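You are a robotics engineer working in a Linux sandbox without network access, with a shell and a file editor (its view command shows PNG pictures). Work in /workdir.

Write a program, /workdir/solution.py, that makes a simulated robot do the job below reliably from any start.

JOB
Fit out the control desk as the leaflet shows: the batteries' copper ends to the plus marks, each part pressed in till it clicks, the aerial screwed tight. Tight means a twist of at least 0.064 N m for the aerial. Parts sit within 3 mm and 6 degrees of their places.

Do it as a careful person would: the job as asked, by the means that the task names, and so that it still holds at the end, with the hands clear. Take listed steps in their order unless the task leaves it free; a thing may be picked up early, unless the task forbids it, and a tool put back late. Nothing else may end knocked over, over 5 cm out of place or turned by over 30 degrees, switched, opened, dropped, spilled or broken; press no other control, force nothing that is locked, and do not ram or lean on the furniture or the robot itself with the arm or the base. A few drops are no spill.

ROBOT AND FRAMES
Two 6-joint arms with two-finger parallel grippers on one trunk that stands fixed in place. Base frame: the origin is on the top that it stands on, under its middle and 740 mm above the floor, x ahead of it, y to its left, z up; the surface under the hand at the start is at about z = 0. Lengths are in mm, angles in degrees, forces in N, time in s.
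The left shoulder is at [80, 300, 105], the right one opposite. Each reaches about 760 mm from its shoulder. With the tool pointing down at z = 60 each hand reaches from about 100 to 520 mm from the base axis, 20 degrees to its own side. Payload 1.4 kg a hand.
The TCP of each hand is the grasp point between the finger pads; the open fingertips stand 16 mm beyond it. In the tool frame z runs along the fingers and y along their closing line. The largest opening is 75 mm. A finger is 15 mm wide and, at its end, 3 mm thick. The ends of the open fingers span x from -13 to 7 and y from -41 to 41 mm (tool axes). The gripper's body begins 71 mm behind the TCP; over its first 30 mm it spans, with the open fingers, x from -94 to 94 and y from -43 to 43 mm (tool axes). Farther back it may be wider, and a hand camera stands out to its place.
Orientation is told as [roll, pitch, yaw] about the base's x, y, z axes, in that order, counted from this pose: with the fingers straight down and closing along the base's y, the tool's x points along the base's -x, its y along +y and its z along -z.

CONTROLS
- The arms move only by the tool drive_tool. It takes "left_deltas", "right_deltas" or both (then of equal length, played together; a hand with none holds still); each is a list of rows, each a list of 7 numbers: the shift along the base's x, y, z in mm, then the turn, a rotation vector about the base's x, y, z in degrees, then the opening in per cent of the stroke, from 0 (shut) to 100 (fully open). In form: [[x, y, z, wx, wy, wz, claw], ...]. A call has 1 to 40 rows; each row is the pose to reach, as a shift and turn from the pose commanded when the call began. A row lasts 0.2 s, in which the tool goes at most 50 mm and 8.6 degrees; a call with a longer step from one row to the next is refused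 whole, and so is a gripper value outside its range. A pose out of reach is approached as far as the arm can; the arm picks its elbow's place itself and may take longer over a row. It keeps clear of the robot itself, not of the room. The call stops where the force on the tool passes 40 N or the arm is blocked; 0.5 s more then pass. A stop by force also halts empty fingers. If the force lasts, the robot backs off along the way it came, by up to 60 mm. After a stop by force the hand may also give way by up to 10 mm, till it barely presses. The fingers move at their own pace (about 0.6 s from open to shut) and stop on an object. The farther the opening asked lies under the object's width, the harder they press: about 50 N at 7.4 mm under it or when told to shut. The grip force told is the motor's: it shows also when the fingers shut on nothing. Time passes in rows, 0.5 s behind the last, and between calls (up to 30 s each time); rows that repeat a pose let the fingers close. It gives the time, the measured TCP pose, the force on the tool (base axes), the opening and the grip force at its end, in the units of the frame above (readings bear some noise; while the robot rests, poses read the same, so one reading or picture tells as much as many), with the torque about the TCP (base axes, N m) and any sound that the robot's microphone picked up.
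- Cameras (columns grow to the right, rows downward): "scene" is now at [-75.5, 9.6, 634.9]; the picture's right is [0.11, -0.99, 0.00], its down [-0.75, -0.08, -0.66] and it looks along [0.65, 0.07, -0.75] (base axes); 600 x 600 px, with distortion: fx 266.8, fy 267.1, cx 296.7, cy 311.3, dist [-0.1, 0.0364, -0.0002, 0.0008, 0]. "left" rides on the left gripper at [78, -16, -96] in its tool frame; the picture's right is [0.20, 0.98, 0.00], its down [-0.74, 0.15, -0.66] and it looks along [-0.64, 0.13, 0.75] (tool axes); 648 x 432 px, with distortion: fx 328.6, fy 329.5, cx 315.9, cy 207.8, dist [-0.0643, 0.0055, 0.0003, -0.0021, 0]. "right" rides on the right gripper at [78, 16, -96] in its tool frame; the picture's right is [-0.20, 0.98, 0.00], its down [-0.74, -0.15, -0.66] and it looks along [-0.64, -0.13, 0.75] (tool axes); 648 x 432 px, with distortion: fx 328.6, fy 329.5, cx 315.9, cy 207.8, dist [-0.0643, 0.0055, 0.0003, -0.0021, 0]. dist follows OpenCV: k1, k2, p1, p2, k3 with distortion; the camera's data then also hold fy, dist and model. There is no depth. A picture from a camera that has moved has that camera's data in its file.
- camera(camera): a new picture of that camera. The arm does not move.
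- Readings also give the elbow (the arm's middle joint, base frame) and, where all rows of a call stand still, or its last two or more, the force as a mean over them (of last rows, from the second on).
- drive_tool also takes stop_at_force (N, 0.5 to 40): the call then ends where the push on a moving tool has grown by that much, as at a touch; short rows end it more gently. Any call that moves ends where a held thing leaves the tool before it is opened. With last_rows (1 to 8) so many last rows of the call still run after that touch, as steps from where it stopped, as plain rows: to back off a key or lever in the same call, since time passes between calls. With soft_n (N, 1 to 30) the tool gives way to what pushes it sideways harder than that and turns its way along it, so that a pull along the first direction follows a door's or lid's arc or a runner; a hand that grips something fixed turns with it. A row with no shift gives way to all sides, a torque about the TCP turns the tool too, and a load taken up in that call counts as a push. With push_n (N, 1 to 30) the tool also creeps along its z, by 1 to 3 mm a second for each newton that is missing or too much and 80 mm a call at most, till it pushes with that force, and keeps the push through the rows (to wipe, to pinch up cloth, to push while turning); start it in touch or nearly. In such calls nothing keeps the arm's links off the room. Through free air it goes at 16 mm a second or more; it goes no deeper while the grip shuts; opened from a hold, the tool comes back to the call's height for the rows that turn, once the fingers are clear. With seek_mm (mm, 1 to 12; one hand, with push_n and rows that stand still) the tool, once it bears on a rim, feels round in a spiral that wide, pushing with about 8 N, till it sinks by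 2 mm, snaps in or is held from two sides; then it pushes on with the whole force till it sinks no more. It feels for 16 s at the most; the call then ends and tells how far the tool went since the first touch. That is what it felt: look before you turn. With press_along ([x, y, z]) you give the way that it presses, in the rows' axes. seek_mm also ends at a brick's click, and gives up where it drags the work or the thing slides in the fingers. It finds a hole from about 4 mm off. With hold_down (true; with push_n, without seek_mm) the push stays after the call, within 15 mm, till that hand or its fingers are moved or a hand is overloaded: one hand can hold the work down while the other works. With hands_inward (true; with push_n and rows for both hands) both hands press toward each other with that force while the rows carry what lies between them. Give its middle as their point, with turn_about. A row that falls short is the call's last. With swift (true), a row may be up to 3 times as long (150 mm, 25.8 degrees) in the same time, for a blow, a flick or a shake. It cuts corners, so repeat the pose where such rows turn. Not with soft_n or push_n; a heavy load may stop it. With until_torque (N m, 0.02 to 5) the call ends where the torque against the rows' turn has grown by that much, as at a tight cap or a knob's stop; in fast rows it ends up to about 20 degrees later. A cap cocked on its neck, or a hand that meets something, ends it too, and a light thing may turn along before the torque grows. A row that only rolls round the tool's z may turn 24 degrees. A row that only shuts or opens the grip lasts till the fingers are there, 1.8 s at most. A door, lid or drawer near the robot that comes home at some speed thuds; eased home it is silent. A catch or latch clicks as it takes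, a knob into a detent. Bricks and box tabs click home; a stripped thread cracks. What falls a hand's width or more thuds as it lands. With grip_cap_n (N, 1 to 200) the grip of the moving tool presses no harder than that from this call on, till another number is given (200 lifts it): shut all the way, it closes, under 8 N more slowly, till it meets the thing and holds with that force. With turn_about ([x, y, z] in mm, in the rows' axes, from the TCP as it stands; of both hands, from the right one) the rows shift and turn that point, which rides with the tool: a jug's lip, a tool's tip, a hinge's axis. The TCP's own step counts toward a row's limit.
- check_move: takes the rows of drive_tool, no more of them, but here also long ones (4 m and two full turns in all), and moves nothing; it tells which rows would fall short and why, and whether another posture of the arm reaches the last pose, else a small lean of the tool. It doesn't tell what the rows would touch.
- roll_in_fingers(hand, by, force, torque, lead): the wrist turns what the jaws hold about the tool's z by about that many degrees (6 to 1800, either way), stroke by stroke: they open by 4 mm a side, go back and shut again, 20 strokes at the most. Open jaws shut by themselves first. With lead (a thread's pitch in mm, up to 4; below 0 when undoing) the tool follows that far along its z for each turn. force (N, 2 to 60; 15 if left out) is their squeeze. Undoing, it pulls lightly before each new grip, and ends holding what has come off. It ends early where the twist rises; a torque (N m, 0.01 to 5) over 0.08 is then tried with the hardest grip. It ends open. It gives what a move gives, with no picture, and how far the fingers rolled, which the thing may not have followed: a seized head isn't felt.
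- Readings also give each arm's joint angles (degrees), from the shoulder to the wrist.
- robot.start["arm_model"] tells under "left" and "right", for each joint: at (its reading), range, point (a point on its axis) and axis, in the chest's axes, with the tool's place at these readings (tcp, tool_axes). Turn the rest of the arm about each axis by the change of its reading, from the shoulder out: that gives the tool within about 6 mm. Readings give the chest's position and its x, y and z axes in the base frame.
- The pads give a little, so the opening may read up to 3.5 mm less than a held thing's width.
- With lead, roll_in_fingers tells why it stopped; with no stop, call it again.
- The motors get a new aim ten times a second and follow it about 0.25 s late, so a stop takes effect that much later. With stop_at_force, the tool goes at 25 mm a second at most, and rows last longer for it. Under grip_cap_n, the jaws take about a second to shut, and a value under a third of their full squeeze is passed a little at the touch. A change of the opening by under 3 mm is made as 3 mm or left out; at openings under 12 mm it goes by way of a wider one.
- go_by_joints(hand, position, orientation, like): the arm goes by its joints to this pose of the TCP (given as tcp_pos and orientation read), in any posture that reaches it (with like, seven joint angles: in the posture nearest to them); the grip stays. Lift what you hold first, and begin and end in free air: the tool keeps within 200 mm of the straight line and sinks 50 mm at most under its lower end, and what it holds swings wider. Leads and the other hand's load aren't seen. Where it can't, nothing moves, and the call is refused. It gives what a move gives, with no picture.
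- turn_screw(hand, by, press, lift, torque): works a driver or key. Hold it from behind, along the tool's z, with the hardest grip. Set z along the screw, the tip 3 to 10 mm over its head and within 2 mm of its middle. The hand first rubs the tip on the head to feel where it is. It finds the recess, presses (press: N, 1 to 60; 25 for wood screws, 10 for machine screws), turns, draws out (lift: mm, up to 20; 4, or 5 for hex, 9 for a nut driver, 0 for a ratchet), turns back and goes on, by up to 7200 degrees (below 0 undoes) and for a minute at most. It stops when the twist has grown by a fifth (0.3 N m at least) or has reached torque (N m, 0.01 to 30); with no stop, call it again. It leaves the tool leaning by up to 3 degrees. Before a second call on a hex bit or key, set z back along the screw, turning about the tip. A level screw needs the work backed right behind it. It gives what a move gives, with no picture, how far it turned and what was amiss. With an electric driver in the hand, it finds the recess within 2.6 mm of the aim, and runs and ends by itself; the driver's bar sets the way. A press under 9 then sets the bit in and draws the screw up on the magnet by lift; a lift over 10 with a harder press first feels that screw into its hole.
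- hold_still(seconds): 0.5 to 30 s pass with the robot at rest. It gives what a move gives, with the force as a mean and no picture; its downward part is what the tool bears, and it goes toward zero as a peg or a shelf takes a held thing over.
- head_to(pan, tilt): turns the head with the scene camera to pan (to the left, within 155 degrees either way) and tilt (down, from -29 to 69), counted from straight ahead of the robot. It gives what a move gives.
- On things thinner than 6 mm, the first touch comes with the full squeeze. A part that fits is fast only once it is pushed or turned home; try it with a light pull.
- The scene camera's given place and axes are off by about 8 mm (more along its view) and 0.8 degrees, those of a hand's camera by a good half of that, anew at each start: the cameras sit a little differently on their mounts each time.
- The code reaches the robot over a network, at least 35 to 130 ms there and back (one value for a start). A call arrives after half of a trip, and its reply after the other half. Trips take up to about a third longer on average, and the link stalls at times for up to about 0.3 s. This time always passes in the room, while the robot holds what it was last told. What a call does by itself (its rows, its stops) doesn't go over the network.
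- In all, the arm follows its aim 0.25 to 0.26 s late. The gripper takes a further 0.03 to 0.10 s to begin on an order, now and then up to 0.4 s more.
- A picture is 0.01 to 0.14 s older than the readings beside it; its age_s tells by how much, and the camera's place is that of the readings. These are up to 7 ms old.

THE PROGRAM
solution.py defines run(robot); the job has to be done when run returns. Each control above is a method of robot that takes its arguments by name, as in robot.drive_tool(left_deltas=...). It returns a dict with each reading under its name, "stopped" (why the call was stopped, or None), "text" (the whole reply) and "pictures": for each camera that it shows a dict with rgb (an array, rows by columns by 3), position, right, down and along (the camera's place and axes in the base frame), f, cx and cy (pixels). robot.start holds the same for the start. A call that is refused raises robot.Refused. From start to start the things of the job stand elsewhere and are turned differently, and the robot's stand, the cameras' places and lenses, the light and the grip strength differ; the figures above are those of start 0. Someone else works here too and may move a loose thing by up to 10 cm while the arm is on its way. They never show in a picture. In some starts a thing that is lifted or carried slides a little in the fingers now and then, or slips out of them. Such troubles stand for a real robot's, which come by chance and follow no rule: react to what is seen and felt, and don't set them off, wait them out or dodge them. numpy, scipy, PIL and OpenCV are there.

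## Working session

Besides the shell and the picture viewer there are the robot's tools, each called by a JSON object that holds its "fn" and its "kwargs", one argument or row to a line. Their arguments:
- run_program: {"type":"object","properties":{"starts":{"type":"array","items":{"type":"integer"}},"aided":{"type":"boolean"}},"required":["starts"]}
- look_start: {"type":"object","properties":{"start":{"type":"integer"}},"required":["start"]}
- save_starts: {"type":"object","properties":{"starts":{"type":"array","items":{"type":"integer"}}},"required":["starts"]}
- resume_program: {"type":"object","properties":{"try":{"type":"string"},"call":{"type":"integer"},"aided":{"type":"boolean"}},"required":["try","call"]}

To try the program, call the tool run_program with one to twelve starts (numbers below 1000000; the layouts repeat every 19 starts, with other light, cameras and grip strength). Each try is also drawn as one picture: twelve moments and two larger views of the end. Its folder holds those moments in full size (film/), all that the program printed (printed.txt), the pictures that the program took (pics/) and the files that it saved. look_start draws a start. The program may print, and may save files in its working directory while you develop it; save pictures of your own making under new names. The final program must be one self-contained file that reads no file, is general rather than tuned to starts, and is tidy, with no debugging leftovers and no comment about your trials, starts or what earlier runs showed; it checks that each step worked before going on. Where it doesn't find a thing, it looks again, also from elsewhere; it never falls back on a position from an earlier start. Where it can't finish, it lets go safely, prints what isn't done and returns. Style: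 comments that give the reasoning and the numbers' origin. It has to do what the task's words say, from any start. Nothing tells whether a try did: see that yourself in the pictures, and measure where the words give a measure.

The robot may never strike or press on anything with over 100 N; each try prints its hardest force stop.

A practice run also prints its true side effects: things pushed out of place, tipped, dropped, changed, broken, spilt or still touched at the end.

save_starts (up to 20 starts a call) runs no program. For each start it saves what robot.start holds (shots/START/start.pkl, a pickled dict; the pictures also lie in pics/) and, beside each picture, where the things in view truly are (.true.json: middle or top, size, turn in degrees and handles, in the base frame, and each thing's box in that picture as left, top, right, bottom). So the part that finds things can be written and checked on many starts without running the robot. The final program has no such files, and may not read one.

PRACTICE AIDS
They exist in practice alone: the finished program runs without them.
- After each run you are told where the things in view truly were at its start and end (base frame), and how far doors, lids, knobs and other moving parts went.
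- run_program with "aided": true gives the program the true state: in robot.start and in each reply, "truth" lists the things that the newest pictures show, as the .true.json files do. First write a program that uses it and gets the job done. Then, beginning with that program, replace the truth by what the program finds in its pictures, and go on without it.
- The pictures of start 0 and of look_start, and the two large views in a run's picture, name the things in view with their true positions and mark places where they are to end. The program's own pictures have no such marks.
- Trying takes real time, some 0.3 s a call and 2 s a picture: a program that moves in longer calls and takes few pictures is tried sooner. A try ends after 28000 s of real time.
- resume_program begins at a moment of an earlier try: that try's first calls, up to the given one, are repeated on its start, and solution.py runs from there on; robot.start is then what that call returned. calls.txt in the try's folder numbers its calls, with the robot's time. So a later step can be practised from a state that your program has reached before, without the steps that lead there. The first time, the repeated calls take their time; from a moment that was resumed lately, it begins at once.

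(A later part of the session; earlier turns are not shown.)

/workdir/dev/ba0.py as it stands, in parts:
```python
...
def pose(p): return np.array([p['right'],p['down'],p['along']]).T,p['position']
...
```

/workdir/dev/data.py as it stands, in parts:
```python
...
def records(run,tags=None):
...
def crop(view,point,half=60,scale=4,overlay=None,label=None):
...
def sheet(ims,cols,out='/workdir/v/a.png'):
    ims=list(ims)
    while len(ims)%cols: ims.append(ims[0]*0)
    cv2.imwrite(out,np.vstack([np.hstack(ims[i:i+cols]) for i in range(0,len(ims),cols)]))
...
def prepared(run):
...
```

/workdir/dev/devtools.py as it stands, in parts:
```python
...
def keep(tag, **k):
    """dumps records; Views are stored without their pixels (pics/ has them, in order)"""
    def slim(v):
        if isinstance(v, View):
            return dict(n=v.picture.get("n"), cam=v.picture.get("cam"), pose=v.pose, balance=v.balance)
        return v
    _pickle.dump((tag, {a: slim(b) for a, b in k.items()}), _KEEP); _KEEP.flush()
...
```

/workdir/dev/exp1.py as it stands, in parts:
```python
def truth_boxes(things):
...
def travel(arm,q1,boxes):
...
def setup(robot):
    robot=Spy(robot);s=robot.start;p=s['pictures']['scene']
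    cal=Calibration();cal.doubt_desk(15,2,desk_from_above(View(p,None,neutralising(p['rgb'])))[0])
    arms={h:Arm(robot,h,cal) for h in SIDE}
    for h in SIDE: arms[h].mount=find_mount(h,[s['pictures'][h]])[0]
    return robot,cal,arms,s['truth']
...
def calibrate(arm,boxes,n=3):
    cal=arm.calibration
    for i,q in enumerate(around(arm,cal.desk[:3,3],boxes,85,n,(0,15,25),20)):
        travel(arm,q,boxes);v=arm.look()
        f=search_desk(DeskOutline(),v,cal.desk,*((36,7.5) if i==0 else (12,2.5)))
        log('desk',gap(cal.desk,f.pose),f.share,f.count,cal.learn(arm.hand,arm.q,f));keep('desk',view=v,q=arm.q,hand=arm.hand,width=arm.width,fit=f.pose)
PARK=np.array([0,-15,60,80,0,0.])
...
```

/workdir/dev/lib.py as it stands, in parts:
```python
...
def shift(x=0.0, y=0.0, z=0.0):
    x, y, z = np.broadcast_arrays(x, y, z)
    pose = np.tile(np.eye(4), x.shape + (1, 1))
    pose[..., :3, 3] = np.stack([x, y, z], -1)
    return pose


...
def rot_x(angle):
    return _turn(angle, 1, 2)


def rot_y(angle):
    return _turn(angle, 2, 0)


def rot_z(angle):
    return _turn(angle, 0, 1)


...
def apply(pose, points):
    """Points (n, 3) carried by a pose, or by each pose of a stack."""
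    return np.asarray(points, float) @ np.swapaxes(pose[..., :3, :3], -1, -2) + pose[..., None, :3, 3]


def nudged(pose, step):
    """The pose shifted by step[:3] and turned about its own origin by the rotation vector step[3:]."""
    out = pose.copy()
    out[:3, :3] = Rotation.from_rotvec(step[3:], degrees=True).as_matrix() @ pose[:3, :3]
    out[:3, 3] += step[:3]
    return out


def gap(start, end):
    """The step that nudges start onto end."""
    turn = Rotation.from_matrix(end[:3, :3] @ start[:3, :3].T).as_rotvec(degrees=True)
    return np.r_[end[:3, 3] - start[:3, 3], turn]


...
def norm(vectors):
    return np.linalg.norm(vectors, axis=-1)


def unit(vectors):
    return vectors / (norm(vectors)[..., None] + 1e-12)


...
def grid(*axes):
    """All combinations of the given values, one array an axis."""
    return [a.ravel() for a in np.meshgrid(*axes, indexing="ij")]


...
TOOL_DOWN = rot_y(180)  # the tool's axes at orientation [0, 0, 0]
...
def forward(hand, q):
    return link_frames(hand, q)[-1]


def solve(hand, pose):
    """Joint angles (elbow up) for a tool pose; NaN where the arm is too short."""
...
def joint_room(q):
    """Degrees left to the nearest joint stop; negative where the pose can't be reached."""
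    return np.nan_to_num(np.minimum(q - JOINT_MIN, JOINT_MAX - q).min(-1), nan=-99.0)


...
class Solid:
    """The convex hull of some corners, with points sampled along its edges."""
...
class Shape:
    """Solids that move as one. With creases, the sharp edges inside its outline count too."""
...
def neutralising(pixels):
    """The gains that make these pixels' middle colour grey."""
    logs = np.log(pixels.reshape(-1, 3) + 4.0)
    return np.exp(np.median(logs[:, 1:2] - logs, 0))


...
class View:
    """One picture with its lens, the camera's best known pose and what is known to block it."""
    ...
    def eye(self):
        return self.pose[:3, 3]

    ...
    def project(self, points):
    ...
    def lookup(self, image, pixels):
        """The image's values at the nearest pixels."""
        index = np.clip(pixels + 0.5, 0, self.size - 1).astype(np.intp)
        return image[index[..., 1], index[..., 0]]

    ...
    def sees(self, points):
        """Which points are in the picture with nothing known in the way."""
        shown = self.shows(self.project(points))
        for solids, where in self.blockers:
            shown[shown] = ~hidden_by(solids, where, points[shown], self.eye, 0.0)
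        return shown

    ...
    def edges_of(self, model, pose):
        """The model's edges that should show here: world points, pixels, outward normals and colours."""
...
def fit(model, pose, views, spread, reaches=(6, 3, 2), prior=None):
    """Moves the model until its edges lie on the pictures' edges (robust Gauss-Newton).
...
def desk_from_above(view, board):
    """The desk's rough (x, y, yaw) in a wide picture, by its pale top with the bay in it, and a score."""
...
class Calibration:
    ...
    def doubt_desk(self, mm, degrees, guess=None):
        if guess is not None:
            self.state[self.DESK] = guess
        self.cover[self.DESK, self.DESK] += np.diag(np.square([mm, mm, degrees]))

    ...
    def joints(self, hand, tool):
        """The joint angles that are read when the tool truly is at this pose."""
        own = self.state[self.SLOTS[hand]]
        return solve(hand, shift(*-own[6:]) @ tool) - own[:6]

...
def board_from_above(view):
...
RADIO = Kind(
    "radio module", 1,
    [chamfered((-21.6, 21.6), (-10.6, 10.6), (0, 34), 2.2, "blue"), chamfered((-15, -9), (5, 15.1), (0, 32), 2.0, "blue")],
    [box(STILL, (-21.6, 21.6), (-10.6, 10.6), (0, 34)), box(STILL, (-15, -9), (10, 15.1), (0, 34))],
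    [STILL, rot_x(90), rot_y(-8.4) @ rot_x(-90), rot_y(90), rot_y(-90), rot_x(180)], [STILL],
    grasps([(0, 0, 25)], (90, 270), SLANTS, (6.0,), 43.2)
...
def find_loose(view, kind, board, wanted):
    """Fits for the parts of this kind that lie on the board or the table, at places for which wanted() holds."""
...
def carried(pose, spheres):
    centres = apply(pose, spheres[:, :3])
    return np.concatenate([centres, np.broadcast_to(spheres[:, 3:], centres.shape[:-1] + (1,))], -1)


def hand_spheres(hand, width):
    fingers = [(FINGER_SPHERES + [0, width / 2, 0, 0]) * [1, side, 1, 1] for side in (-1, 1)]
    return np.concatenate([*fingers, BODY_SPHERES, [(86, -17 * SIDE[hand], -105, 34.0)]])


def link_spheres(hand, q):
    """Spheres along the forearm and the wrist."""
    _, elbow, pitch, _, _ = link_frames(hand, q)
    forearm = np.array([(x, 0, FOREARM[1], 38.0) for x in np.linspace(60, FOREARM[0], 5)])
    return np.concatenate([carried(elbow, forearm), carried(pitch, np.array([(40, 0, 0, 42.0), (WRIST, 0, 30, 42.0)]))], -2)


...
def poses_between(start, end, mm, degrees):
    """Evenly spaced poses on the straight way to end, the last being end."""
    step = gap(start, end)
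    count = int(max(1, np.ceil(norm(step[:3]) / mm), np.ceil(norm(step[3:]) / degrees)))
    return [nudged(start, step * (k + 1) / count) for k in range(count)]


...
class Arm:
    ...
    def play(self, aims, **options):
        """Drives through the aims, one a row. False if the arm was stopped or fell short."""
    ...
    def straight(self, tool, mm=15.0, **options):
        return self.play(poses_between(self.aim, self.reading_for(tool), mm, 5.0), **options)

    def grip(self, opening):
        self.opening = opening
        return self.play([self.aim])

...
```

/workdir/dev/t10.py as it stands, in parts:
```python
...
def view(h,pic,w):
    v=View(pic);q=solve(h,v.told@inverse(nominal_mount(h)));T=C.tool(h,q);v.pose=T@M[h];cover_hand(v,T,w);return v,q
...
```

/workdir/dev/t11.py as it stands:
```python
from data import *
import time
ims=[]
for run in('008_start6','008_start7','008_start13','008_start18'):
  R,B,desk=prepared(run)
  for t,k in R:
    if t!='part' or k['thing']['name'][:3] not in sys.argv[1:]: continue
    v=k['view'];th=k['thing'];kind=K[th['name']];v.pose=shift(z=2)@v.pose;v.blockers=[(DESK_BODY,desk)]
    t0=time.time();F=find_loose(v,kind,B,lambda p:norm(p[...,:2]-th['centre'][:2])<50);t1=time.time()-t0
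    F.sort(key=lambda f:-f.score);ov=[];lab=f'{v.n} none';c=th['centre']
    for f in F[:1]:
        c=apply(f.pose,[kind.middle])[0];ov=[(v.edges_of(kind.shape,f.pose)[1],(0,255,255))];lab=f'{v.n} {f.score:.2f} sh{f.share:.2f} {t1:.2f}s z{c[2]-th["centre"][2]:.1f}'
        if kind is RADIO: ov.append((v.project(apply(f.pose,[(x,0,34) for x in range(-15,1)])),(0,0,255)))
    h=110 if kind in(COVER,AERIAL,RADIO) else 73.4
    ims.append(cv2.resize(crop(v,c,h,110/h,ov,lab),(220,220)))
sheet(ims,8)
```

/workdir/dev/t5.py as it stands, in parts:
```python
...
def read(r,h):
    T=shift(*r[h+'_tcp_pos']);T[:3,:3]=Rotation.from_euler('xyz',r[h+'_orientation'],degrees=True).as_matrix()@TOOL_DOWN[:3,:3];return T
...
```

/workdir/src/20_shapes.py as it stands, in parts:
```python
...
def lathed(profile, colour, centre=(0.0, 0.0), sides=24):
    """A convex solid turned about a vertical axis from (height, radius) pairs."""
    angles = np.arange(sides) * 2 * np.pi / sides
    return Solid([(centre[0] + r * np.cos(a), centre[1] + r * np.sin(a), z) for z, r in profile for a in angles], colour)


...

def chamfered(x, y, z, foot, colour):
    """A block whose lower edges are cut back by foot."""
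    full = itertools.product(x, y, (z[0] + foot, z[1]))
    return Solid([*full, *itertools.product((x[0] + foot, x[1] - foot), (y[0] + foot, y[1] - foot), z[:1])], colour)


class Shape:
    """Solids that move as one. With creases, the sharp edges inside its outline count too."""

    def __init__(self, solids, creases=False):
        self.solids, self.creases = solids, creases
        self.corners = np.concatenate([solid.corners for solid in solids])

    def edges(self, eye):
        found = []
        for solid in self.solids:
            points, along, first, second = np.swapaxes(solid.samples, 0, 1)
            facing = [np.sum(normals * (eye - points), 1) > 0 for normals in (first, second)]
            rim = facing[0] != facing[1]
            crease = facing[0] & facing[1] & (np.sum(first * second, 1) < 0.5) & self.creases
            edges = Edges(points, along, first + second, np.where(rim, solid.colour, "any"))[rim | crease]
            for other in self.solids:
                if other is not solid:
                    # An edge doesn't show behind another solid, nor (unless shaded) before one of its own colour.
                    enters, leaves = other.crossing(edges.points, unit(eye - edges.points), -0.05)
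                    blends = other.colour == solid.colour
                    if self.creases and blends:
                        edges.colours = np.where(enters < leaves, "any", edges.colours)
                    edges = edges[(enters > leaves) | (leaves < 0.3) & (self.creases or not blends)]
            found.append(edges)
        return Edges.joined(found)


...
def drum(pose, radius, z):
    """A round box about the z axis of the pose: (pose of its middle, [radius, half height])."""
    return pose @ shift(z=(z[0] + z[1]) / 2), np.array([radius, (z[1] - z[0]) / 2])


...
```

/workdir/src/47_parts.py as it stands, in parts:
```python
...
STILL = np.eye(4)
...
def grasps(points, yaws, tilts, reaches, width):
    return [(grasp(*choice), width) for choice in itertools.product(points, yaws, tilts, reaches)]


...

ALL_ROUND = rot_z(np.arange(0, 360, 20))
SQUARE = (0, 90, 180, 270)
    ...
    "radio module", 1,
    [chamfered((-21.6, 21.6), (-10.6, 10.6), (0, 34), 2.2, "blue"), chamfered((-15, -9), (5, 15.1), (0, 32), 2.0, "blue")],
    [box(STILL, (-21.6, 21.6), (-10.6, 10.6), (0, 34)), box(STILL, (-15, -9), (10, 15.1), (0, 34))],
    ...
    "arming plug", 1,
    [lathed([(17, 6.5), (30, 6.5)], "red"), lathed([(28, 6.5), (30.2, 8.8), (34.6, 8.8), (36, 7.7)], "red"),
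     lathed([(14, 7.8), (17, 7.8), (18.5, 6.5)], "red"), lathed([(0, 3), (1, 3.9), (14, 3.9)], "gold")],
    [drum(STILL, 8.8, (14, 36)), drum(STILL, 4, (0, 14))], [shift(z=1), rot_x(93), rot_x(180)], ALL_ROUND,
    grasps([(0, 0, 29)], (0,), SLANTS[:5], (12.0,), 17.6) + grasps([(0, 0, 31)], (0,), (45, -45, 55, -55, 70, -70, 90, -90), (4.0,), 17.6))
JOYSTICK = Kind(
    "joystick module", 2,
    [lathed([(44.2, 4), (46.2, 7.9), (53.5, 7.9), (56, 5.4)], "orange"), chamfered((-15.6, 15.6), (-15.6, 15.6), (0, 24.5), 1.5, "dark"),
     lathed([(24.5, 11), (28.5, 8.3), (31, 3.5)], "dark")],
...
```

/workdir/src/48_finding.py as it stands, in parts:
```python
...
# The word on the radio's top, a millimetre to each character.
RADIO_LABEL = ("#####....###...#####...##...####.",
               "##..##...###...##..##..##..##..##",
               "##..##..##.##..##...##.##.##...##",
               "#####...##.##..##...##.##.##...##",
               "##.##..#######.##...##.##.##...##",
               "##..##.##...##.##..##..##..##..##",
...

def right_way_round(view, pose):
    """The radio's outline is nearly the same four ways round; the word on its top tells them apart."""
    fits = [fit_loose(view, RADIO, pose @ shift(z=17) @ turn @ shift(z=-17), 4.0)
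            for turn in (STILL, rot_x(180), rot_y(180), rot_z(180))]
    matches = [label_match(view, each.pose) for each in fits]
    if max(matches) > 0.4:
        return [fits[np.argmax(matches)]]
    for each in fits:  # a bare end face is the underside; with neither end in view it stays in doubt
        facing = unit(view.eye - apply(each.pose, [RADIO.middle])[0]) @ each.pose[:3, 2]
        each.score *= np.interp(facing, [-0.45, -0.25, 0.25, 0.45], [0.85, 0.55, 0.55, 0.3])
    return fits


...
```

View /workdir/v/a.png

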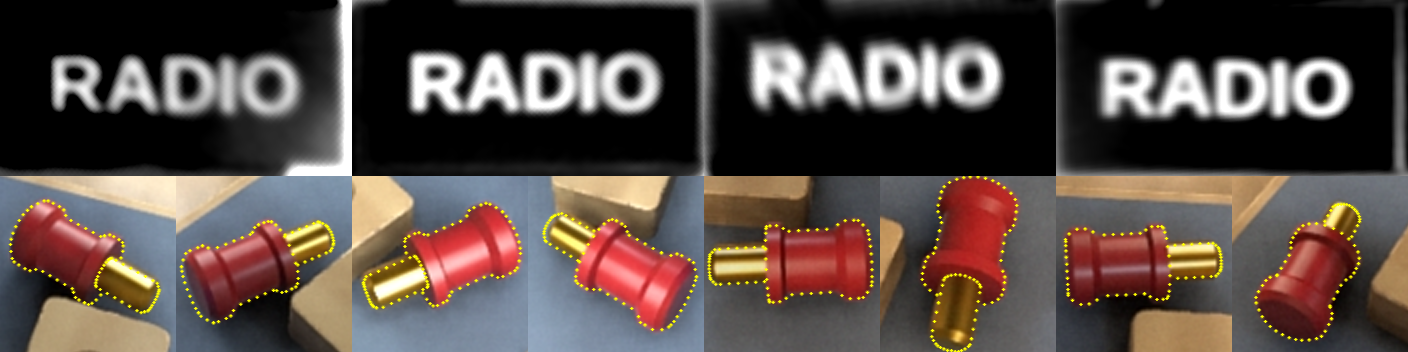

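```bash
cd /workdir/dev; cat > t13.py <<'E'
from data import *
D=[]
for run in('008_start6','008_start18','008_start7','008_start13'):
  R,B,desk=prepared(run)
  for t,k in R:
    if t=='part' and k['thing']['name'][:3]=='rad':
        v=k['view']
        if run=='008_start6':
            if v.n==23: P=find_loose(v,RADIO,B,lambda p:p[...,0]>0)[0].pose
            D.append([v,fit(RADIO.shape,P,[v],[5,5,2,1,1,3],(8,5,3,2)).pose])
        else:
            f=find_loose(v,RADIO,B,lambda p:norm(p[...,:2]-k['thing']['centre'][:2])<50)[0]
            if f.share>.75 and not(run=='008_start18' and v.n==24):D.append([v,f.pose])
def cham(x,y,z,f,t):
    P=itertools.product
    return Solid([*P(x,y,(z[0]+f,z[1]-t)),*P((x[0]+f,x[1]-f),(y[0]+f,y[1]-f),z[:1]),*P((x[0]+t,x[1]-t),(y[0]+t,y[1]-t),z[1:])],'blue')
def mk(p):
    a,b,h,f,t,x0,x1,ry,rh,rf,r0=p
    return Shape([cham((-a,a),(-b,b),(0,h),f,max(t,0)),cham((x0,x1),(5,ry),(r0,rh),min(rf,2.4),0)],True)
p=np.array([21.6,10.6,34,2.2,0,-15,-9,15.1,32,2,0])
def sc(p,upd=False):
    S=mk(p);tot=0
    for d in D:
        f=fit(S,d[1],[d[0]],[3,3,1.5,1,1,5],(3,2));tot+=f.share
        if upd:d[1]=f.pose
    return tot/len(D)
best=sc(p,True);print(len(D),best)
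for step in(1,.5,.5,.25):
    for i in range(len(p)):
        for s in(1,-1):
            while True:
                q=p.copy();q[i]+=s*step;c=sc(q)
                if c>best+.003:p,best=q,c
                else:break
    best=sc(p,True);print(round(best,3),p.round(2).tolist())
S=mk(p);sheet([crop(v,apply(P,[RADIO.middle])[0],70,2.5,[(v.edges_of(S,P)[1],(0,255,255))]) for v,P in D[:10]],5)
v,P=D[3];x,y=np.meshgrid(np.arange(-16,16,.125)+.06,np.arange(3.5,-3.5,-.125)-.06)
px=v.project(apply(P,np.c_[x.ravel(),y.ravel(),np.full(x.size,p[2])])).reshape(*x.shape,2)
im=cv2.remap(v.rgb,px.astype(np.float32),None,cv2.INTER_CUBIC);w=cv2.resize(im[...,0]/im[...,2],(32,7),interpolation=cv2.INTER_AREA)
for r in w: print(''.join('#' if a>np.percentile(w,50) else '.' for a in r))
E
python3 t13.py
```

```text
13 0.8792683129599073
0.904 [21.6, 10.6, 34.0, 2.2, 1.0, -15.0, -9.0, 15.1, 33.0, 2.0, 0.0]
0.908 [21.6, 10.6, 34.0, 2.2, 1.0, -15.0, -9.0, 15.1, 33.5, 2.0, 0.0]
0.912 [21.6, 10.6, 34.0, 2.2, 0.5, -15.0, -9.0, 15.1, 33.5, 2.0, 0.0]
0.916 [21.6, 10.6, 34.0, 2.2, 0.5, -15.0, -9.0, 15.1, 33.5, 2.0, 0.25]
.####.....#....####...#...###...
.##.##...###...##.##..#..##.##..
.#...##..###...#...#######...##.
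.#####..#####..#...#######...##.
.#####..#####..#...####.##...##.
.#..##..##..#####.##..#..##.##..
.....#..#...#..####...#...###...
```

View /workdir/v/a.png

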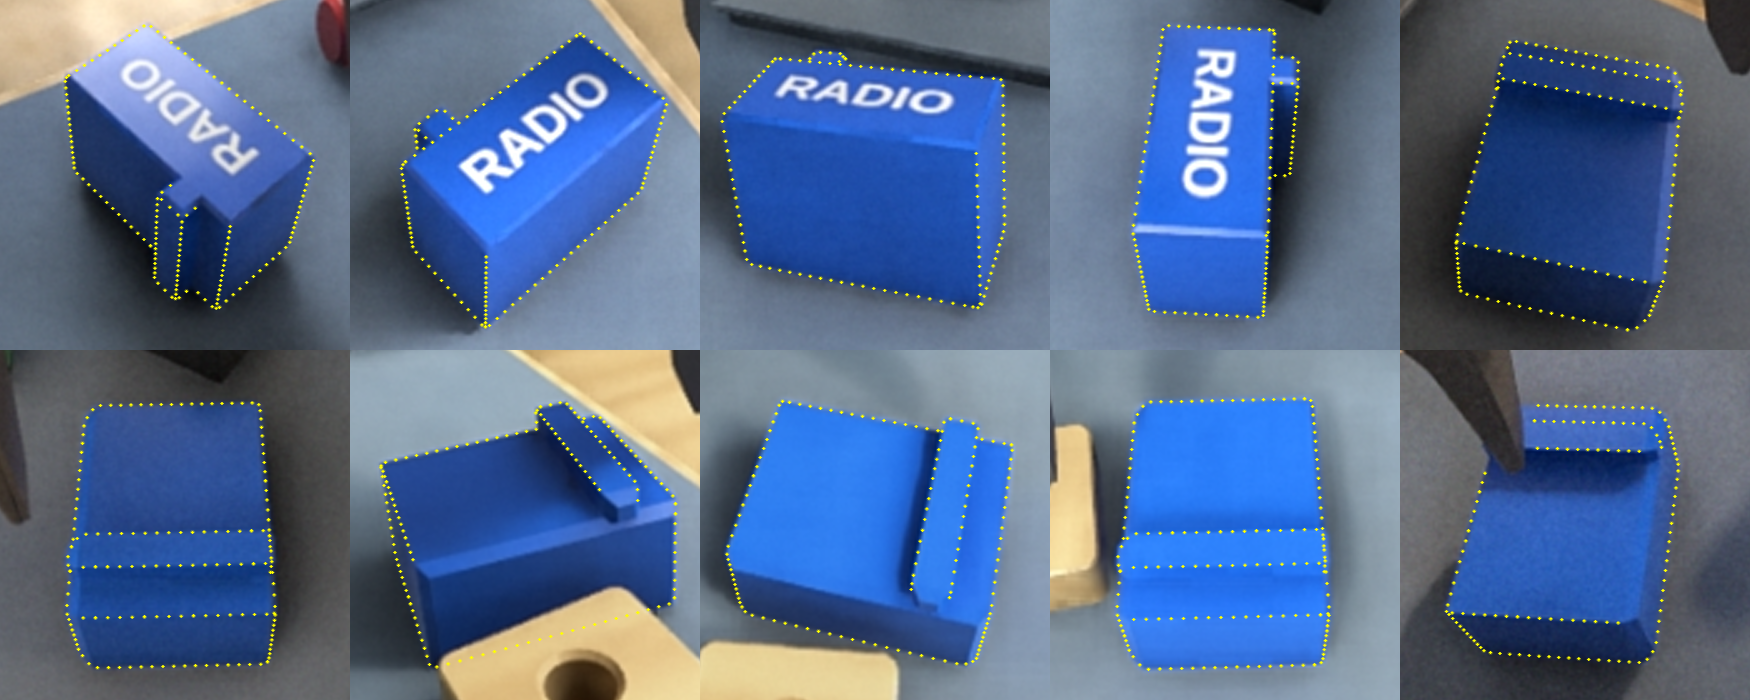

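```bash
cd /workdir && python3 - <<'E'
p='src/20_shapes.py';s=open(p).read()
a=s.index('def chamfered');b=s.index('class Shape')
s=s[:a]+'''def chamfered(x, y, z, foot, head, colour):
    """A block whose lower and upper edges are cut back by foot and head."""
    levels = ((z[0], foot), (z[0] + foot, 0), (z[1] - head, 0), (z[1], head))
    return Solid([(a, b, height) for height, cut in levels for a in (x[0] + cut, x[1] - cut) for b in (y[0] + cut, y[1] - cut)], colour)


'''+s[b:]
open(p,'w').write(s)
p='src/47_parts.py';s=open(p).read()
s=s.replace('(0, 34), 2.2, "blue")','(0, 34), 2.2, 0.7, "blue")').replace('(0, 32), 2.0, "blue")','(0, 33.7), 2.0, 0, "blue")').replace('(0, 24.5), 1.5, "dark")','(0, 24.5), 1.5, 0, "dark")')
a=s.index('    [lathed([(17, 6.5)');b=s.index('    grasps([(0, 0, 29)]')
s=s[:a]+'''    [lathed([(17, 7.1), (30, 7.1)], "red"), lathed([(28.5, 7.1), (30.2, 8.8), (34.1, 8.8), (36, 6.7)], "red"),
     lathed([(13, 8.6), (16, 8.6), (17.5, 7.1)], "red"), lathed([(0, 3), (1, 3.9), (13, 3.9)], "gold")],
    [drum(STILL, 8.8, (13, 36)), drum(STILL, 4, (0, 13))], [shift(z=1), rot_x(90.5), rot_x(180)], ALL_ROUND,
'''+s[b:]
s=s.replace("rot_z(np.arange(0, 360, 20))","rot_z(np.arange(0, 360, 15))")
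open(p,'w').write(s)
p='src/48_finding.py';s=open(p).read()
a=s.index('RADIO_LABEL = ');b=s.index('def right_way_round')
s=s[:a]+'''RADIO_LABEL = ("#####....#....####...#...###..",
               "##.##...###...##.##..#..##.##.",
               "#...##..###...#...#######...##",
               "#####..#####..#...#######...##",
               "#####..#####..#...####.##...##",
               "#..##..##..#####.##..#..##.##.",
               "#...#..#...#..####...#...###..")


def label_match(view, pose):
    """The correlation of the picture with the word on the radio's top; 0 if that face doesn't show."""
    ink = np.array([[letter == "#" for letter in row] for row in RADIO_LABEL], float)
    y, x = grid(np.arange(3, -4, -1), np.arange(-14.5, 15))
    points = np.c_[x, y, np.full(len(x), 34)]
    shown = view.sees(apply(pose, points))
    if unit(view.eye - apply(pose, points).mean(0)) @ pose[:3, 2] < 0.2 or shown.mean() < 0.5:
        return 0.0
    slips = shift(*grid(*[np.arange(-2, 2.1, 0.5)] * 2))  # the pose may be that far off
    rgb = view.lookup(view.rgb, view.project(apply(pose @ slips, points[shown])))
    return np.corrcoef(ink.ravel()[shown], rgb[..., 0] / (rgb[..., 2] + 0.02))[0, 1:].max()


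'''+s[b:]
s=s.replace("    if max(matches) > 0.4:","    print(np.round(matches,2).tolist())\n    if max(matches) > 0.5:")
open(p,'w').write(s)
p='dev/exp1.py';s=open(p).read()
s=s.replace("cal.doubt_desk(15,2,desk_from_above(View(p,None,neutralising(p['rgb'])))[0])","sv=View(p,None,neutralising(p['rgb']));cal.doubt_desk(15,2,desk_from_above(sv,board_from_above(sv)[0].pose)[0])")
open(p,'w').write(s)
E
python3 dev/build.py; cd dev; python3 t11.py rad | tr '\n' ' '; sed -i '/np.round(matches,2)/d' ../src/48_finding.py
cat > exp3.py <<'E'
def run(robot):
    robot,cal,arms,things=setup(robot);boxes=truth_boxes(things)
    L,R=arms['left'],arms['right'];rng=np.random.default_rng(1)
    travel(R,PARK+[-30,0,0,0,0,0],boxes)
    calibrate(L,boxes,2)
    def rec(tag): keep(tag,aim=L.aim,read=L.read,reply={k:v for k,v in L.reply.items() if k not in('pictures','truth')})
    p=apply(cal.desk,[(-88,15,0)])[0]
    for yaw in(-30,50):
        T=shift(*p)@rot_z(yaw)@TOOL_DOWN@shift(z=-66)
        travel(L,cal.joints('left',T),boxes);L.grip(0);rec('move');home=L.aim
        for i in range(36):
            s=(12,2,1,5,1,.5)[i%6]
            L.play(poses_between(L.aim,nudged(home if i%6==0 else L.aim,rng.uniform(-1,1,6)*[s,s,s,s/3,s/3,s/3]),6,3));rec('move')
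        L.straight(T@shift(z=40));rec('move')
        for i in range(7): L.play([shift(z=-2.5)@L.aim,shift(z=-5)@L.aim]);rec('press')
        for i in range(7): L.play([shift(z=2.5)@L.aim,shift(z=5)@L.aim]);rec('release')
        L.straight(T);rec('move')
    travel(L,cal.joints('left',shift(170,150,170)@rot_z(-50)@TOOL_DOWN),boxes);L.grip(40);n=0
    while n<260:
        T=shift(rng.uniform(-10,200),rng.uniform(0,190),rng.uniform(15,220))@rot_z(rng.uniform(-180,180))@rot_y(rng.normal()*25)@rot_x(rng.normal()*15)@TOOL_DOWN
        q=solve('left',T)
        if joint_room(q)<3: continue
        S=np.r_[carried(T,hand_spheres('left',40)),link_spheres('left',q)];d=(norm(S[:,:2])-S[:,3]).min()
        if not 20<d<125: continue
        n+=1;r=robot.r.check_move(left_deltas=[[*map(float,gap(L.aim,T)),53]]);keep('probe',T=T,q=q,text=r['text'])
    print('done',robot.t,r.keys())
E
cd ..; python3 dev/build.py dev/exp1.py dev/exp3.py; python3 dev/mock.py 6
```

```text
[0.0, 0.71, 0.3, 0.0] [0.77, 0.0, 0.0, 0.29] [0.74, 0.0, 0.0, 0.33] [0.83, 0.0, 0.0, 0.31] [0.0, 0.0, 0.0, 0.0] [0.0, 0.03, 0.0, 0.0] [0.0, 0.07, 0.06, 0.0] [0.0, 0.0, 0.0, 0.0] [0.0, 0.13, 0.05, 0.0] [0.0, 0.14, 0.07, 0.0] [0.0, 0.16, 0.14, 0.0] [0.0, 0.0, 0.0, 0.0] [0.0, 0.0, 0.0, 0.0] [0.0, 0.0, 0.0, 0.0] [0.0, 0.0, 0.0, 0.0] [0.0, 0.0, 0.0, 0.0] done 103.70000000000013 dict_keys(['stopped', 'text', 'time', 'left_tcp_pos', 'left_orientation', 'left_wrist_force', 'left_moment', 'left_gripper_width', 'left_grip_force', 'left_joint angles', 'left_elbow', 'right_tcp_pos', 'right_orientation', 'right_wrist_force', 'right_moment', 'right_gripper_width', 'right_grip_force', 'right_joint angles', 'right_elbow', 'chest position', 'chest axes', 'head pan, tilt', 'arm_model', 'truth'])
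```

{"fn": "run_program", "kwargs": {
  "starts": [6,12],
  "aided": true
}}

```text
start 6: the program ran to its end; ended at 157 s after 375 calls; force stops 0; side effects: none; picture: runs/009_start6/film.png
truly, at the start (base frame, mm): control desk middle [330.0, -10.0, 35.0], turned -90.0 degrees; battery middle [145.0, 159.0, 7.0], turned 59.0 degrees; battery middle [255.0, 195.0, 16.0], turned 90.0 degrees; battery middle [459.0, 60.0, 16.0], turned 58.0 degrees; battery middle [462.0, 189.0, 16.0], turned 99.0 degrees; battery cover middle [395.0, -232.0, 20.0], turned -87.0 degrees; radio module middle [292.0, -271.0, 26.0], turned -75.0 degrees; trim knob middle [212.0, -180.0, 19.0], turned -90.0 degrees; arming plug middle [220.0, -289.0, 18.0], turned -127.0 degrees; joystick module middle [367.0, 197.0, 25.0], turned 7.0 degrees; joystick module middle [285.0, -195.0, 37.0], turned -102.0 degrees; aerial middle [350.0, 268.0, 55.0], turned -90.0 degrees; teal t-shirt middle [293.0, -511.0, 32.0], its own corners (two of the hem, then the upper outer ends) [[214.0, -515.0, 1.0], [286.0, -507.0, 1.0], [342.0, -609.0, 1.0], [238.0, -434.0, 1.0]], the middle of its top edge [377.0, -533.0, 5.0], 21% lying open; duster middle [281.0, 514.0, 18.0], its own corners [[375.0, 566.0, 5.0], [372.0, 479.0, 10.0], [190.0, 507.0, 1.0], [243.0, 600.0, 1.0]], 25% lying open; control desk leaflet middle [605.0, -68.0, 133.0], turned -89.0 degrees; radio board middle [320.0, -10.0, 12.0], turned -90.0 degrees
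truly, at the end (base frame, mm): control desk middle [330.0, -10.0, 35.0], turned -90.0 degrees; battery middle [145.0, 159.0, 7.0], turned 59.0 degrees; battery middle [255.0, 195.0, 16.0], turned 90.0 degrees; battery middle [458.0, 61.0, 16.0], turned 58.0 degrees; battery cover middle [395.0, -232.0, 20.0], turned -87.0 degrees; radio module middle [292.0, -271.0, 26.0], turned -75.0 degrees; trim knob middle [212.0, -180.0, 19.0], turned -90.0 degrees; arming plug middle [220.0, -292.0, 18.0], turned -105.0 degrees; joystick module middle [285.0, -195.0, 37.0], turned -102.0 degrees; aerial middle [350.0, 268.0, 55.0], turned -90.0 degrees; radio board middle [320.0, -10.0, 12.0], turned -90.0 degrees; teal t-shirt middle [293.0, -511.0, 32.0], its own corners (two of the hem, then the upper outer ends) [[214.0, -515.0, 1.0], [286.0, -507.0, 1.0], [342.0, -609.0, 1.0], [238.0, -434.0, 1.0]], the middle of its top edge [377.0, -533.0, 5.0], 21% lying open; duster middle [281.0, 514.0, 18.0], its own corners [[375.0, 566.0, 5.0], [372.0, 479.0, 10.0], [190.0, 507.0, 1.0], [243.0, 600.0, 1.0]], 25% lying open
done 124.8 dict_keys(['stopped', 'text', 'every row is in reach', 'truth', 'pictures'])

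start 12: the program ran to its end; ended at 143 s after 375 calls; force stops 0; side effects: none; picture: runs/009_start12/film.png
truly, at the start (base frame, mm): control desk middle [330.0, 40.0, 35.0], turned -90.0 degrees; battery middle [155.0, 249.0, 12.0], turned -172.0 degrees; battery middle [60.0, 103.0, 7.0], turned 160.0 degrees; battery middle [281.0, 217.0, 16.0], turned 121.0 degrees; battery middle [436.0, -12.0, 16.0], turned -162.0 degrees; battery cover middle [439.0, -260.0, 20.0], turned 15.0 degrees; radio module middle [292.0, -221.0, 26.0], turned -75.0 degrees; trim knob middle [212.0, -130.0, 19.0], turned -90.0 degrees; arming plug middle [212.0, -210.0, 28.0], turned -90.0 degrees; joystick module middle [349.0, 201.0, 25.0], turned -16.0 degrees; joystick module middle [290.0, -110.0, 25.0], turned 37.0 degrees; aerial middle [350.0, 318.0, 55.0], turned -90.0 degrees; teal t-shirt middle [293.0, -461.0, 32.0], its own corners (two of the hem, then the upper outer ends) [[214.0, -465.0, 1.0], [286.0, -457.0, 1.0], [342.0, -559.0, 1.0], [238.0, -384.0, 1.0]], the middle of its top edge [377.0, -483.0, 5.0], 21% lying open; control desk leaflet middle [592.0, 96.0, 133.0], turned -88.0 degrees; radio board middle [320.0, 40.0, 12.0], turned -90.0 degrees; duster middle [281.0, 564.0, 18.0], its own corners [[375.0, 616.0, 5.0], [372.0, 529.0, 10.0], [190.0, 557.0, 1.0], [243.0, 650.0, 1.0]], 25% lying open
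truly, at the end (base frame, mm): control desk middle [330.0, 40.0, 35.0], turned -90.0 degrees; battery middle [154.0, 250.0, 12.0], turned -172.0 degrees; battery middle [60.0, 103.0, 7.0], turned 160.0 degrees; battery middle [280.0, 216.0, 16.0], turned 121.0 degrees; battery middle [436.0, -11.0, 16.0], turned -162.0 degrees; battery cover middle [439.0, -260.0, 20.0], turned 15.0 degrees; radio module middle [292.0, -221.0, 26.0], turned -75.0 degrees; trim knob middle [212.0, -130.0, 19.0], turned -90.0 degrees; arming plug middle [212.0, -210.0, 28.0], turned -90.0 degrees; joystick module middle [349.0, 201.0, 25.0], turned -16.0 degrees; joystick module middle [290.0, -110.0, 25.0], turned 37.0 degrees; aerial middle [350.0, 318.0, 55.0], turned -90.0 degrees; radio board middle [320.0, 40.0, 12.0], turned -90.0 degrees; teal t-shirt middle [293.0, -461.0, 32.0], its own corners (two of the hem, then the upper outer ends) [[214.0, -465.0, 1.0], [286.0, -457.0, 1.0], [342.0, -559.0, 1.0], [238.0, -384.0, 1.0]], the middle of its top edge [377.0, -483.0, 5.0], 21% lying open; control desk leaflet middle [592.0, 96.0, 133.0], turned -88.0 degrees
done 121.1 dict_keys(['stopped', 'text', 'every row is in reach', 'truth', 'pictures'])
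```

```bash
cd /workdir/dev; cat > t14.py <<'E'
from data import *
import re,collections
np.set_printoptions(precision=2)
def jac(h,q):
    T=forward(h,q);return np.stack([gap(T,forward(h,q+.01*e))/.01 for e in np.eye(6)],1)
for run in('009_start6','009_start12'):
    R=records(run);X=[]
    for t,k in R:
        if t in('move','press','release'):
            q=solve('left',k['read']);a=solve('left',k['aim']);r=k['reply'];J=jac('left',q)
            w=np.r_[np.array(r['left_wrist_force'])*180/np.pi/1000,r['left_moment']]
            X.append((t,q,a-q,-J.T@w,a))
    lag=np.array([x[2] for x in X]);tau=np.array([x[3] for x in X]);Q=np.array([x[1] for x in X]);mv=np.array([x[0]=='move' for x in X]);A=np.array([x[4] for x in X])
    print(run)
    for j in range(6):
        c=np.polyfit(lag[:,j],tau[:,j],1);res=np.std(np.polyval(c,lag[:,j])-tau[:,j])
        dq=np.diff(Q[:,j],prepend=Q[0,j]);up=mv&(dq>.25);dn=mv&(dq<-.25)
        print(j,'K Nm/deg %.3f (%.1f/rad) off %.2f res %.2f'%(c[0],c[0]*57.3,c[1],res),'lag up %.2f+-%.2f down %.2f+-%.2f'%(lag[up,j].mean(),lag[up,j].std(),lag[dn,j].mean(),lag[dn,j].std()),'range',lag[mv,j].min().round(2),lag[mv,j].max().round(2))
    if run=='009_start6':
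        for i in range(1,14): print(A[i,:4]-A[i-1,:4],Q[i,:4]-Q[i-1,:4],lag[i,:4])
        for x,(t,k) in list(zip(X,[r for r in R if r[0] in('move','press','release')]))[37:52]: print(t,gap(k['aim'],k['read']),k['reply']['left_wrist_force'],k['reply']['left_moment'])
    P=[k for t,k in R if t=='probe'];print(collections.Counter(re.sub(r'[-\d.]+','N',k['text'])[:170] for k in P).most_common(6))
E
python3 t14.py
```

```text
009_start6
0 K Nm/deg 0.493 (28.3/rad) off -0.02 res 0.21 lag up 0.14+-0.08 down -0.11+-0.08 range -0.25 0.33
1 K Nm/deg 1.114 (63.8/rad) off 0.24 res 0.87 lag up 0.31+-0.19 down -0.34+-0.16 range -0.75 0.7
2 K Nm/deg 1.314 (75.3/rad) off 0.03 res 0.79 lag up 0.16+-0.22 down -0.13+-0.32 range -0.85 0.78
3 K Nm/deg -0.079 (-4.5/rad) off 0.03 res 0.62 lag up 0.15+-0.26 down -0.17+-0.28 range -0.74 0.73
4 K Nm/deg 0.043 (2.5/rad) off 0.02 res 0.11 lag up 0.25+-0.14 down -0.24+-0.16 range -0.5 0.56
5 K Nm/deg 0.039 (2.2/rad) off 0.01 res 0.08 lag up 0.15+-0.13 down -0.18+-0.19 range -0.63 0.47
[-0.37 -0.75  3.27 -1.57] [-0.21 -0.15  2.6  -1.02] [-0.08 -0.38  0.4  -0.32]
[ 0.37  0.21 -0.39  0.05] [ 0.25  0.03 -0.1   0.08] [ 0.03 -0.2   0.1  -0.35]
[-0.02 -0.39  0.65 -0.47] [-0.14 -0.23  0.55 -0.59] [ 0.16 -0.37  0.2  -0.22]
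[-0.11 -0.67  0.34 -0.05] [ 0.19 -0.54  0.44 -0.01] [-0.15 -0.49  0.11 -0.26]
[ 0.16 -0.16  0.17 -0.27] [ 0.04 -0.08  0.08 -0.25] [-0.02 -0.57  0.21 -0.29]
[-0.05  0.16 -0.25  0.19] [-0.11 -0.01 -0.1  -0.01] [ 0.04 -0.4   0.06 -0.09]
[ 0.92 -2.21  2.12 -1.17] [ 0.74 -2.32  2.06 -1.12] [ 0.22 -0.29  0.11 -0.14]
[-0.05  0.22 -0.63  0.41] [ 0.06  0.09 -0.74  0.32] [ 0.11 -0.16  0.22 -0.05]
[-0.08 -0.31  0.34 -0.1 ] [-0.23 -0.34  0.61 -0.26] [ 0.26 -0.13 -0.05  0.11]
[-0.86  1.87 -3.3   3.13] [-0.35  1.66 -3.33  3.25] [-0.25  0.08 -0.02 -0.02]
[-0.16  0.36 -0.56  0.46] [-0.24 -0.11  0.2  -0.29] [-0.16  0.55 -0.78  0.73]
[-0.09 -0.07  0.03  0.04] [-0.22  0.03 -0.55  0.36] [-0.04  0.45 -0.2   0.41]
[ 2.85  2.75 -3.85 -0.7 ] [ 2.66  3.01 -3.9  -0.2 ] [ 0.15  0.19 -0.15 -0.08]
move [-0.25  0.21 -1.88  0.75  0.23  0.29] [1.4, -2.1, 0.1] [0.06, -0.01, 0.04]
press [-0.15  0.31 -0.88  0.61 -0.04  0.29] [5.3, -4.3, 0.9] [0.04, -0.01, 0.04]
press [ 0.25  0.31  0.52  0.52 -0.22  0.19] [4.4, -2.9, 1.8] [0.03, -0.01, 0.07]
press [ 0.05  0.01  5.02  0.57 -0.13  0.19] [3.7, -3.1, 5.0] [0.03, -0.08, 0.0]
press [ 0.55  0.11  9.42  0.39 -0.26  0.19] [3.9, -3.0, 10.3] [0.13, 0.08, 0.02]
press [ 0.15  0.01 14.52 -0.06 -0.93  0.19] [1.8, -1.2, 7.2] [0.08, 0.01, -0.01]
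press [ 0.15  0.01 19.32 -0.11 -1.02  0.19] [3.6, -2.1, 11.5] [0.07, 0.09, 0.0]
press [-0.15  0.21 24.02 -0.37 -1.33  0.19] [2.5, -1.5, 13.2] [0.09, -0.01, 0.03]
release [-0.15  0.41 19.22 -0.37 -1.33  0.19] [-1.3, 1.6, 7.7] [0.01, -0.01, 0.01]
release [-0.25  0.21 14.52 -0.37 -1.33  0.19] [-1.5, 1.0, 4.9] [0.0, 0.0, 0.02]
release [-0.55  0.21  9.62 -0.37 -1.33  0.19] [-2.7, 1.8, 1.3] [0.0, -0.02, 0.02]
release [-0.35 -0.09  4.92  0.07 -0.66  0.19] [1.9, -2.5, 1.4] [0.02, -0.02, -0.05]
release [ 0.65 -0.29  1.42  0.16 -0.48  0.19] [-5.4, 3.8, -2.3] [0.0, -0.08, 0.02]
release [ 0.65  0.51 -0.38  0.34 -0.35  0.19] [-0.3, 0.4, -0.9] [-0.02, -0.01, -0.03]
release [ 0.35  0.61 -1.38  0.43 -0.17  0.19] [-1.4, 1.1, -0.3] [0.0, -0.05, 0.05]
[('every row is in reach', 209), ("left hand would fall short: row N (row N: the arm would meet the robot's body; short by N mm and N degrees; no clear posture reaches the last pose from here; it does with", 21), ("left hand would fall short: row N (row N: the arm would meet the robot's body; short by N mm and N degrees; another posture of the arm reaches the last pose)", 11), ("left hand would fall short: row N (row N: the arm would meet the robot's body; short by N mm and N degrees; no clear posture reaches the last pose from here)", 10), ('left hand would fall short: row N (row N: joint N at its end (N is at the shoulder); short by N mm and N degrees; another posture of the arm reaches the last pose)', 8), ('left hand would fall short: row N (row N: joint N at its end (N is at the shoulder); short by N mm and N degrees; no clear posture reaches the last pose from here)', 1)]
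009_start12
0 K Nm/deg 0.081 (4.7/rad) off 0.00 res 0.24 lag up 0.12+-0.18 down -0.07+-0.14 range -0.4 0.49
1 K Nm/deg 1.034 (59.2/rad) off 0.13 res 0.76 lag up 0.33+-0.19 down -0.35+-0.19 range -0.79 0.63
2 K Nm/deg 1.301 (74.6/rad) off -0.04 res 0.76 lag up 0.19+-0.22 down -0.23+-0.24 range -0.74 0.65
3 K Nm/deg -0.055 (-3.2/rad) off -0.00 res 0.56 lag up 0.33+-0.24 down -0.17+-0.20 range -0.57 0.66
4 K Nm/deg 0.037 (2.1/rad) off 0.01 res 0.10 lag up 0.21+-0.20 down -0.23+-0.16 range -0.58 0.79
5 K Nm/deg 0.021 (1.2/rad) off 0.00 res 0.07 lag up 0.22+-0.15 down -0.17+-0.17 range -0.54 0.49
[('every row is in reach', 212), ("left hand would fall short: row N (row N: the arm would meet the robot's body; short by N mm and N degrees; no clear posture reaches the last pose from here; it does with", 21), ("left hand would fall short: row N (row N: the arm would meet the robot's body; short by N mm and N degrees; another posture of the arm reaches the last pose)", 11), ("left hand would fall short: row N (row N: the arm would meet the robot's body; short by N mm and N degrees; no clear posture reaches the last pose from here)", 10), ('left hand would fall short: row N (row N: joint N at its end (N is at the shoulder); short by N mm and N degrees; another posture of the arm reaches the last pose)', 4), ('left hand would fall short: row N (row N: joint N, N at its end (N is at the shoulder); short by N mm and N degrees; another posture of the arm reaches the last pose)', 1)]
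```

```bash
cd /workdir/dev; cat > t14.py <<'E'
from data import *
np.set_printoptions(precision=2)
def jac(h,q,z=16):
    f=lambda q:forward(h,q)@shift(z=z);T=f(q);J=np.stack([gap(T,f(q+.01*e))/.01 for e in np.eye(6)],1);return J
PR=[]
for run in('009_start6','009_start12'):
    R=records(run)
    for (t,k),(t2,_) in zip(R,R[1:]):
        if t=='press' and t2=='release':
            q=solve('left',k['read']);a=solve('left',k['aim']);J=jac('left',q)
            tau=J[:3].T@[0,0,-1]*180/np.pi/1000
            print(q.round(0),'lag',a-q,'tau/N',tau,'F',k['reply']['left_wrist_force'],'K if 17N',17*tau/np.radians(a-q))
    PR+=[k for t,k in R if t=='probe' and 'joint' not in k['text']]
hit=np.array(["body" in k['text'] for k in PR]);T=np.array([k['T'] for k in PR]);Q=np.array([k['q'] for k in PR])
S=np.concatenate([carried(T,hand_spheres('left',40)),link_spheres('left',Q)],1);d=norm(S[...,:2])-S[...,3]
dm=d.min(1);ix=d.argmin(1)
for lo in range(20,125,8): m=(dm>=lo)&(dm<lo+8);print(lo,m.sum(),hit[m].sum(),'hit z',S[m&hit,ix[m&hit],2].round(0)[:8],'ix',ix[m&hit][:8],'| free z',S[m&~hit,ix[m&~hit],2].round(0)[:6],ix[m&~hit][:6])
print(S.shape)
pickle.dump((hit,T,Q),open('/workdir/dev/probe.pkl','wb'))
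E
python3 t14.py
```

```text
[-37.  29.  82.  68.   1. -10.] lag [ 0.18  2.26  2.28 -3.26 -0.5   0.37] tau/N [ 0.    0.34  0.21 -0.04  0.   -0.  ] F [2.5, -1.5, 13.2] K if 17N [  0.   146.37  89.63  12.02  -7.65  -2.23]
[-31.  21.  94.  65.   0. -84.] lag [-0.11  2.03  2.63 -3.74  0.48  0.08] tau/N [ 0.    0.34  0.24 -0.    0.04  0.  ] F [1.7, 0.4, 13.6] K if 17N [ -0.   162.73  90.3    0.81  87.78   2.91]
[-33.  21.  93.  61.   1.  -4.] lag [ 0.22  1.98  2.83 -3.87 -0.35  0.18] tau/N [ 0.    0.32  0.22 -0.02 -0.   -0.  ] F [3.1, -2.1, 14.2] K if 17N [  0.   156.46  77.03   6.15   1.69  -3.4 ]
[-25.  13. 104.  58.   0. -76.] lag [-0.12  2.47  2.2  -3.3   0.55  0.18] tau/N [0.   0.32 0.26 0.01 0.04 0.  ] F [2.7, 1.6, 14.0] K if 17N [ -0.   124.67 113.53  -3.26  73.87  19.02]
20 46 10 hit z [278.  85.  18. 189. 145. 278.  85.  18.] ix [92 75 11 85 92 92 75 11] | free z [274. 286. 293. 283. 124. 168.] [66 71 69 80 66 70]
28 46 4 hit z [125. 172. 125. 172.] ix [66 92 66 92] | free z [269. 163. 263.  86. 153. 164.] [85 38 92 85  1 66]
36 46 13 hit z [ 73. 138. 129. 164.  38. 193.  73. 138.] ix [66 85 80 92 70 92 66 85] | free z [113. 213. 330. 270. 239. 122.] [76 92 85 85 92 85]
44 46 10 hit z [113. 202.  37.  42.  94. 113. 202.  37.] ix [80 80 34 70 80 80 80 34] | free z [232. 161. 163. 175. 103. 174.] [85 66 85 85 66 92]
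52 26 4 hit z [203. 141. 203. 141.] ix [92 75 92 75] | free z [183. 311.  75. 302. 146. 143.] [85 92 76 67 75 85]
60 30 4 hit z [ 67. 183.  67. 183.] ix [66 92 66 92] | free z [211. 267. 182. 196. 207. 260.] [92 76 70 85 85 68]
68 38 9 hit z [179. 208. 104.  97. 115. 179. 208.  97.] ix [85 92 80 80 66 85 92 80] | free z [136. 291. 208. 178. 134. 291.] [85 91 70 92 70 92]
76 47 2 hit z [151. 151.] ix [66 66] | free z [200. 159. 217. 173. 264. 155.] [ 4 66 85 75 92 66]
84 46 4 hit z [149. 108. 149. 108.] ix [85 80 85 80] | free z [110. 176. 248. 137. 224. 119.] [69 92 92 85 67 76]
92 32 6 hit z [113. 162. 112. 113. 162. 112.] ix [66 85 66 66 85 66] | free z [253. 307. 248. 274. 129. 203.] [66 92 92 66 85 66]
100 38 6 hit z [ 59.  79. 149.  59.  79. 149.] ix [38 80 66 38 80 66] | free z [218. 207. 124. 169. 289. 167.] [76 85 70 85 66 85]
108 36 10 hit z [ 34. 150. 141. 118. 118.  34. 150. 141.] ix [ 4 85 66 68 70  4 85 66] | free z [255. 152. 346. 183. 206. 252.] [70 85 91 66 85 92]
116 28 2 hit z [177. 177.] ix [92 92] | free z [196. 113.  98. 329. 188. 164.] [85 85 76 92 68 85]
124 0 0 hit z [] ix [] | free z [] []
(505, 93, 4)
```

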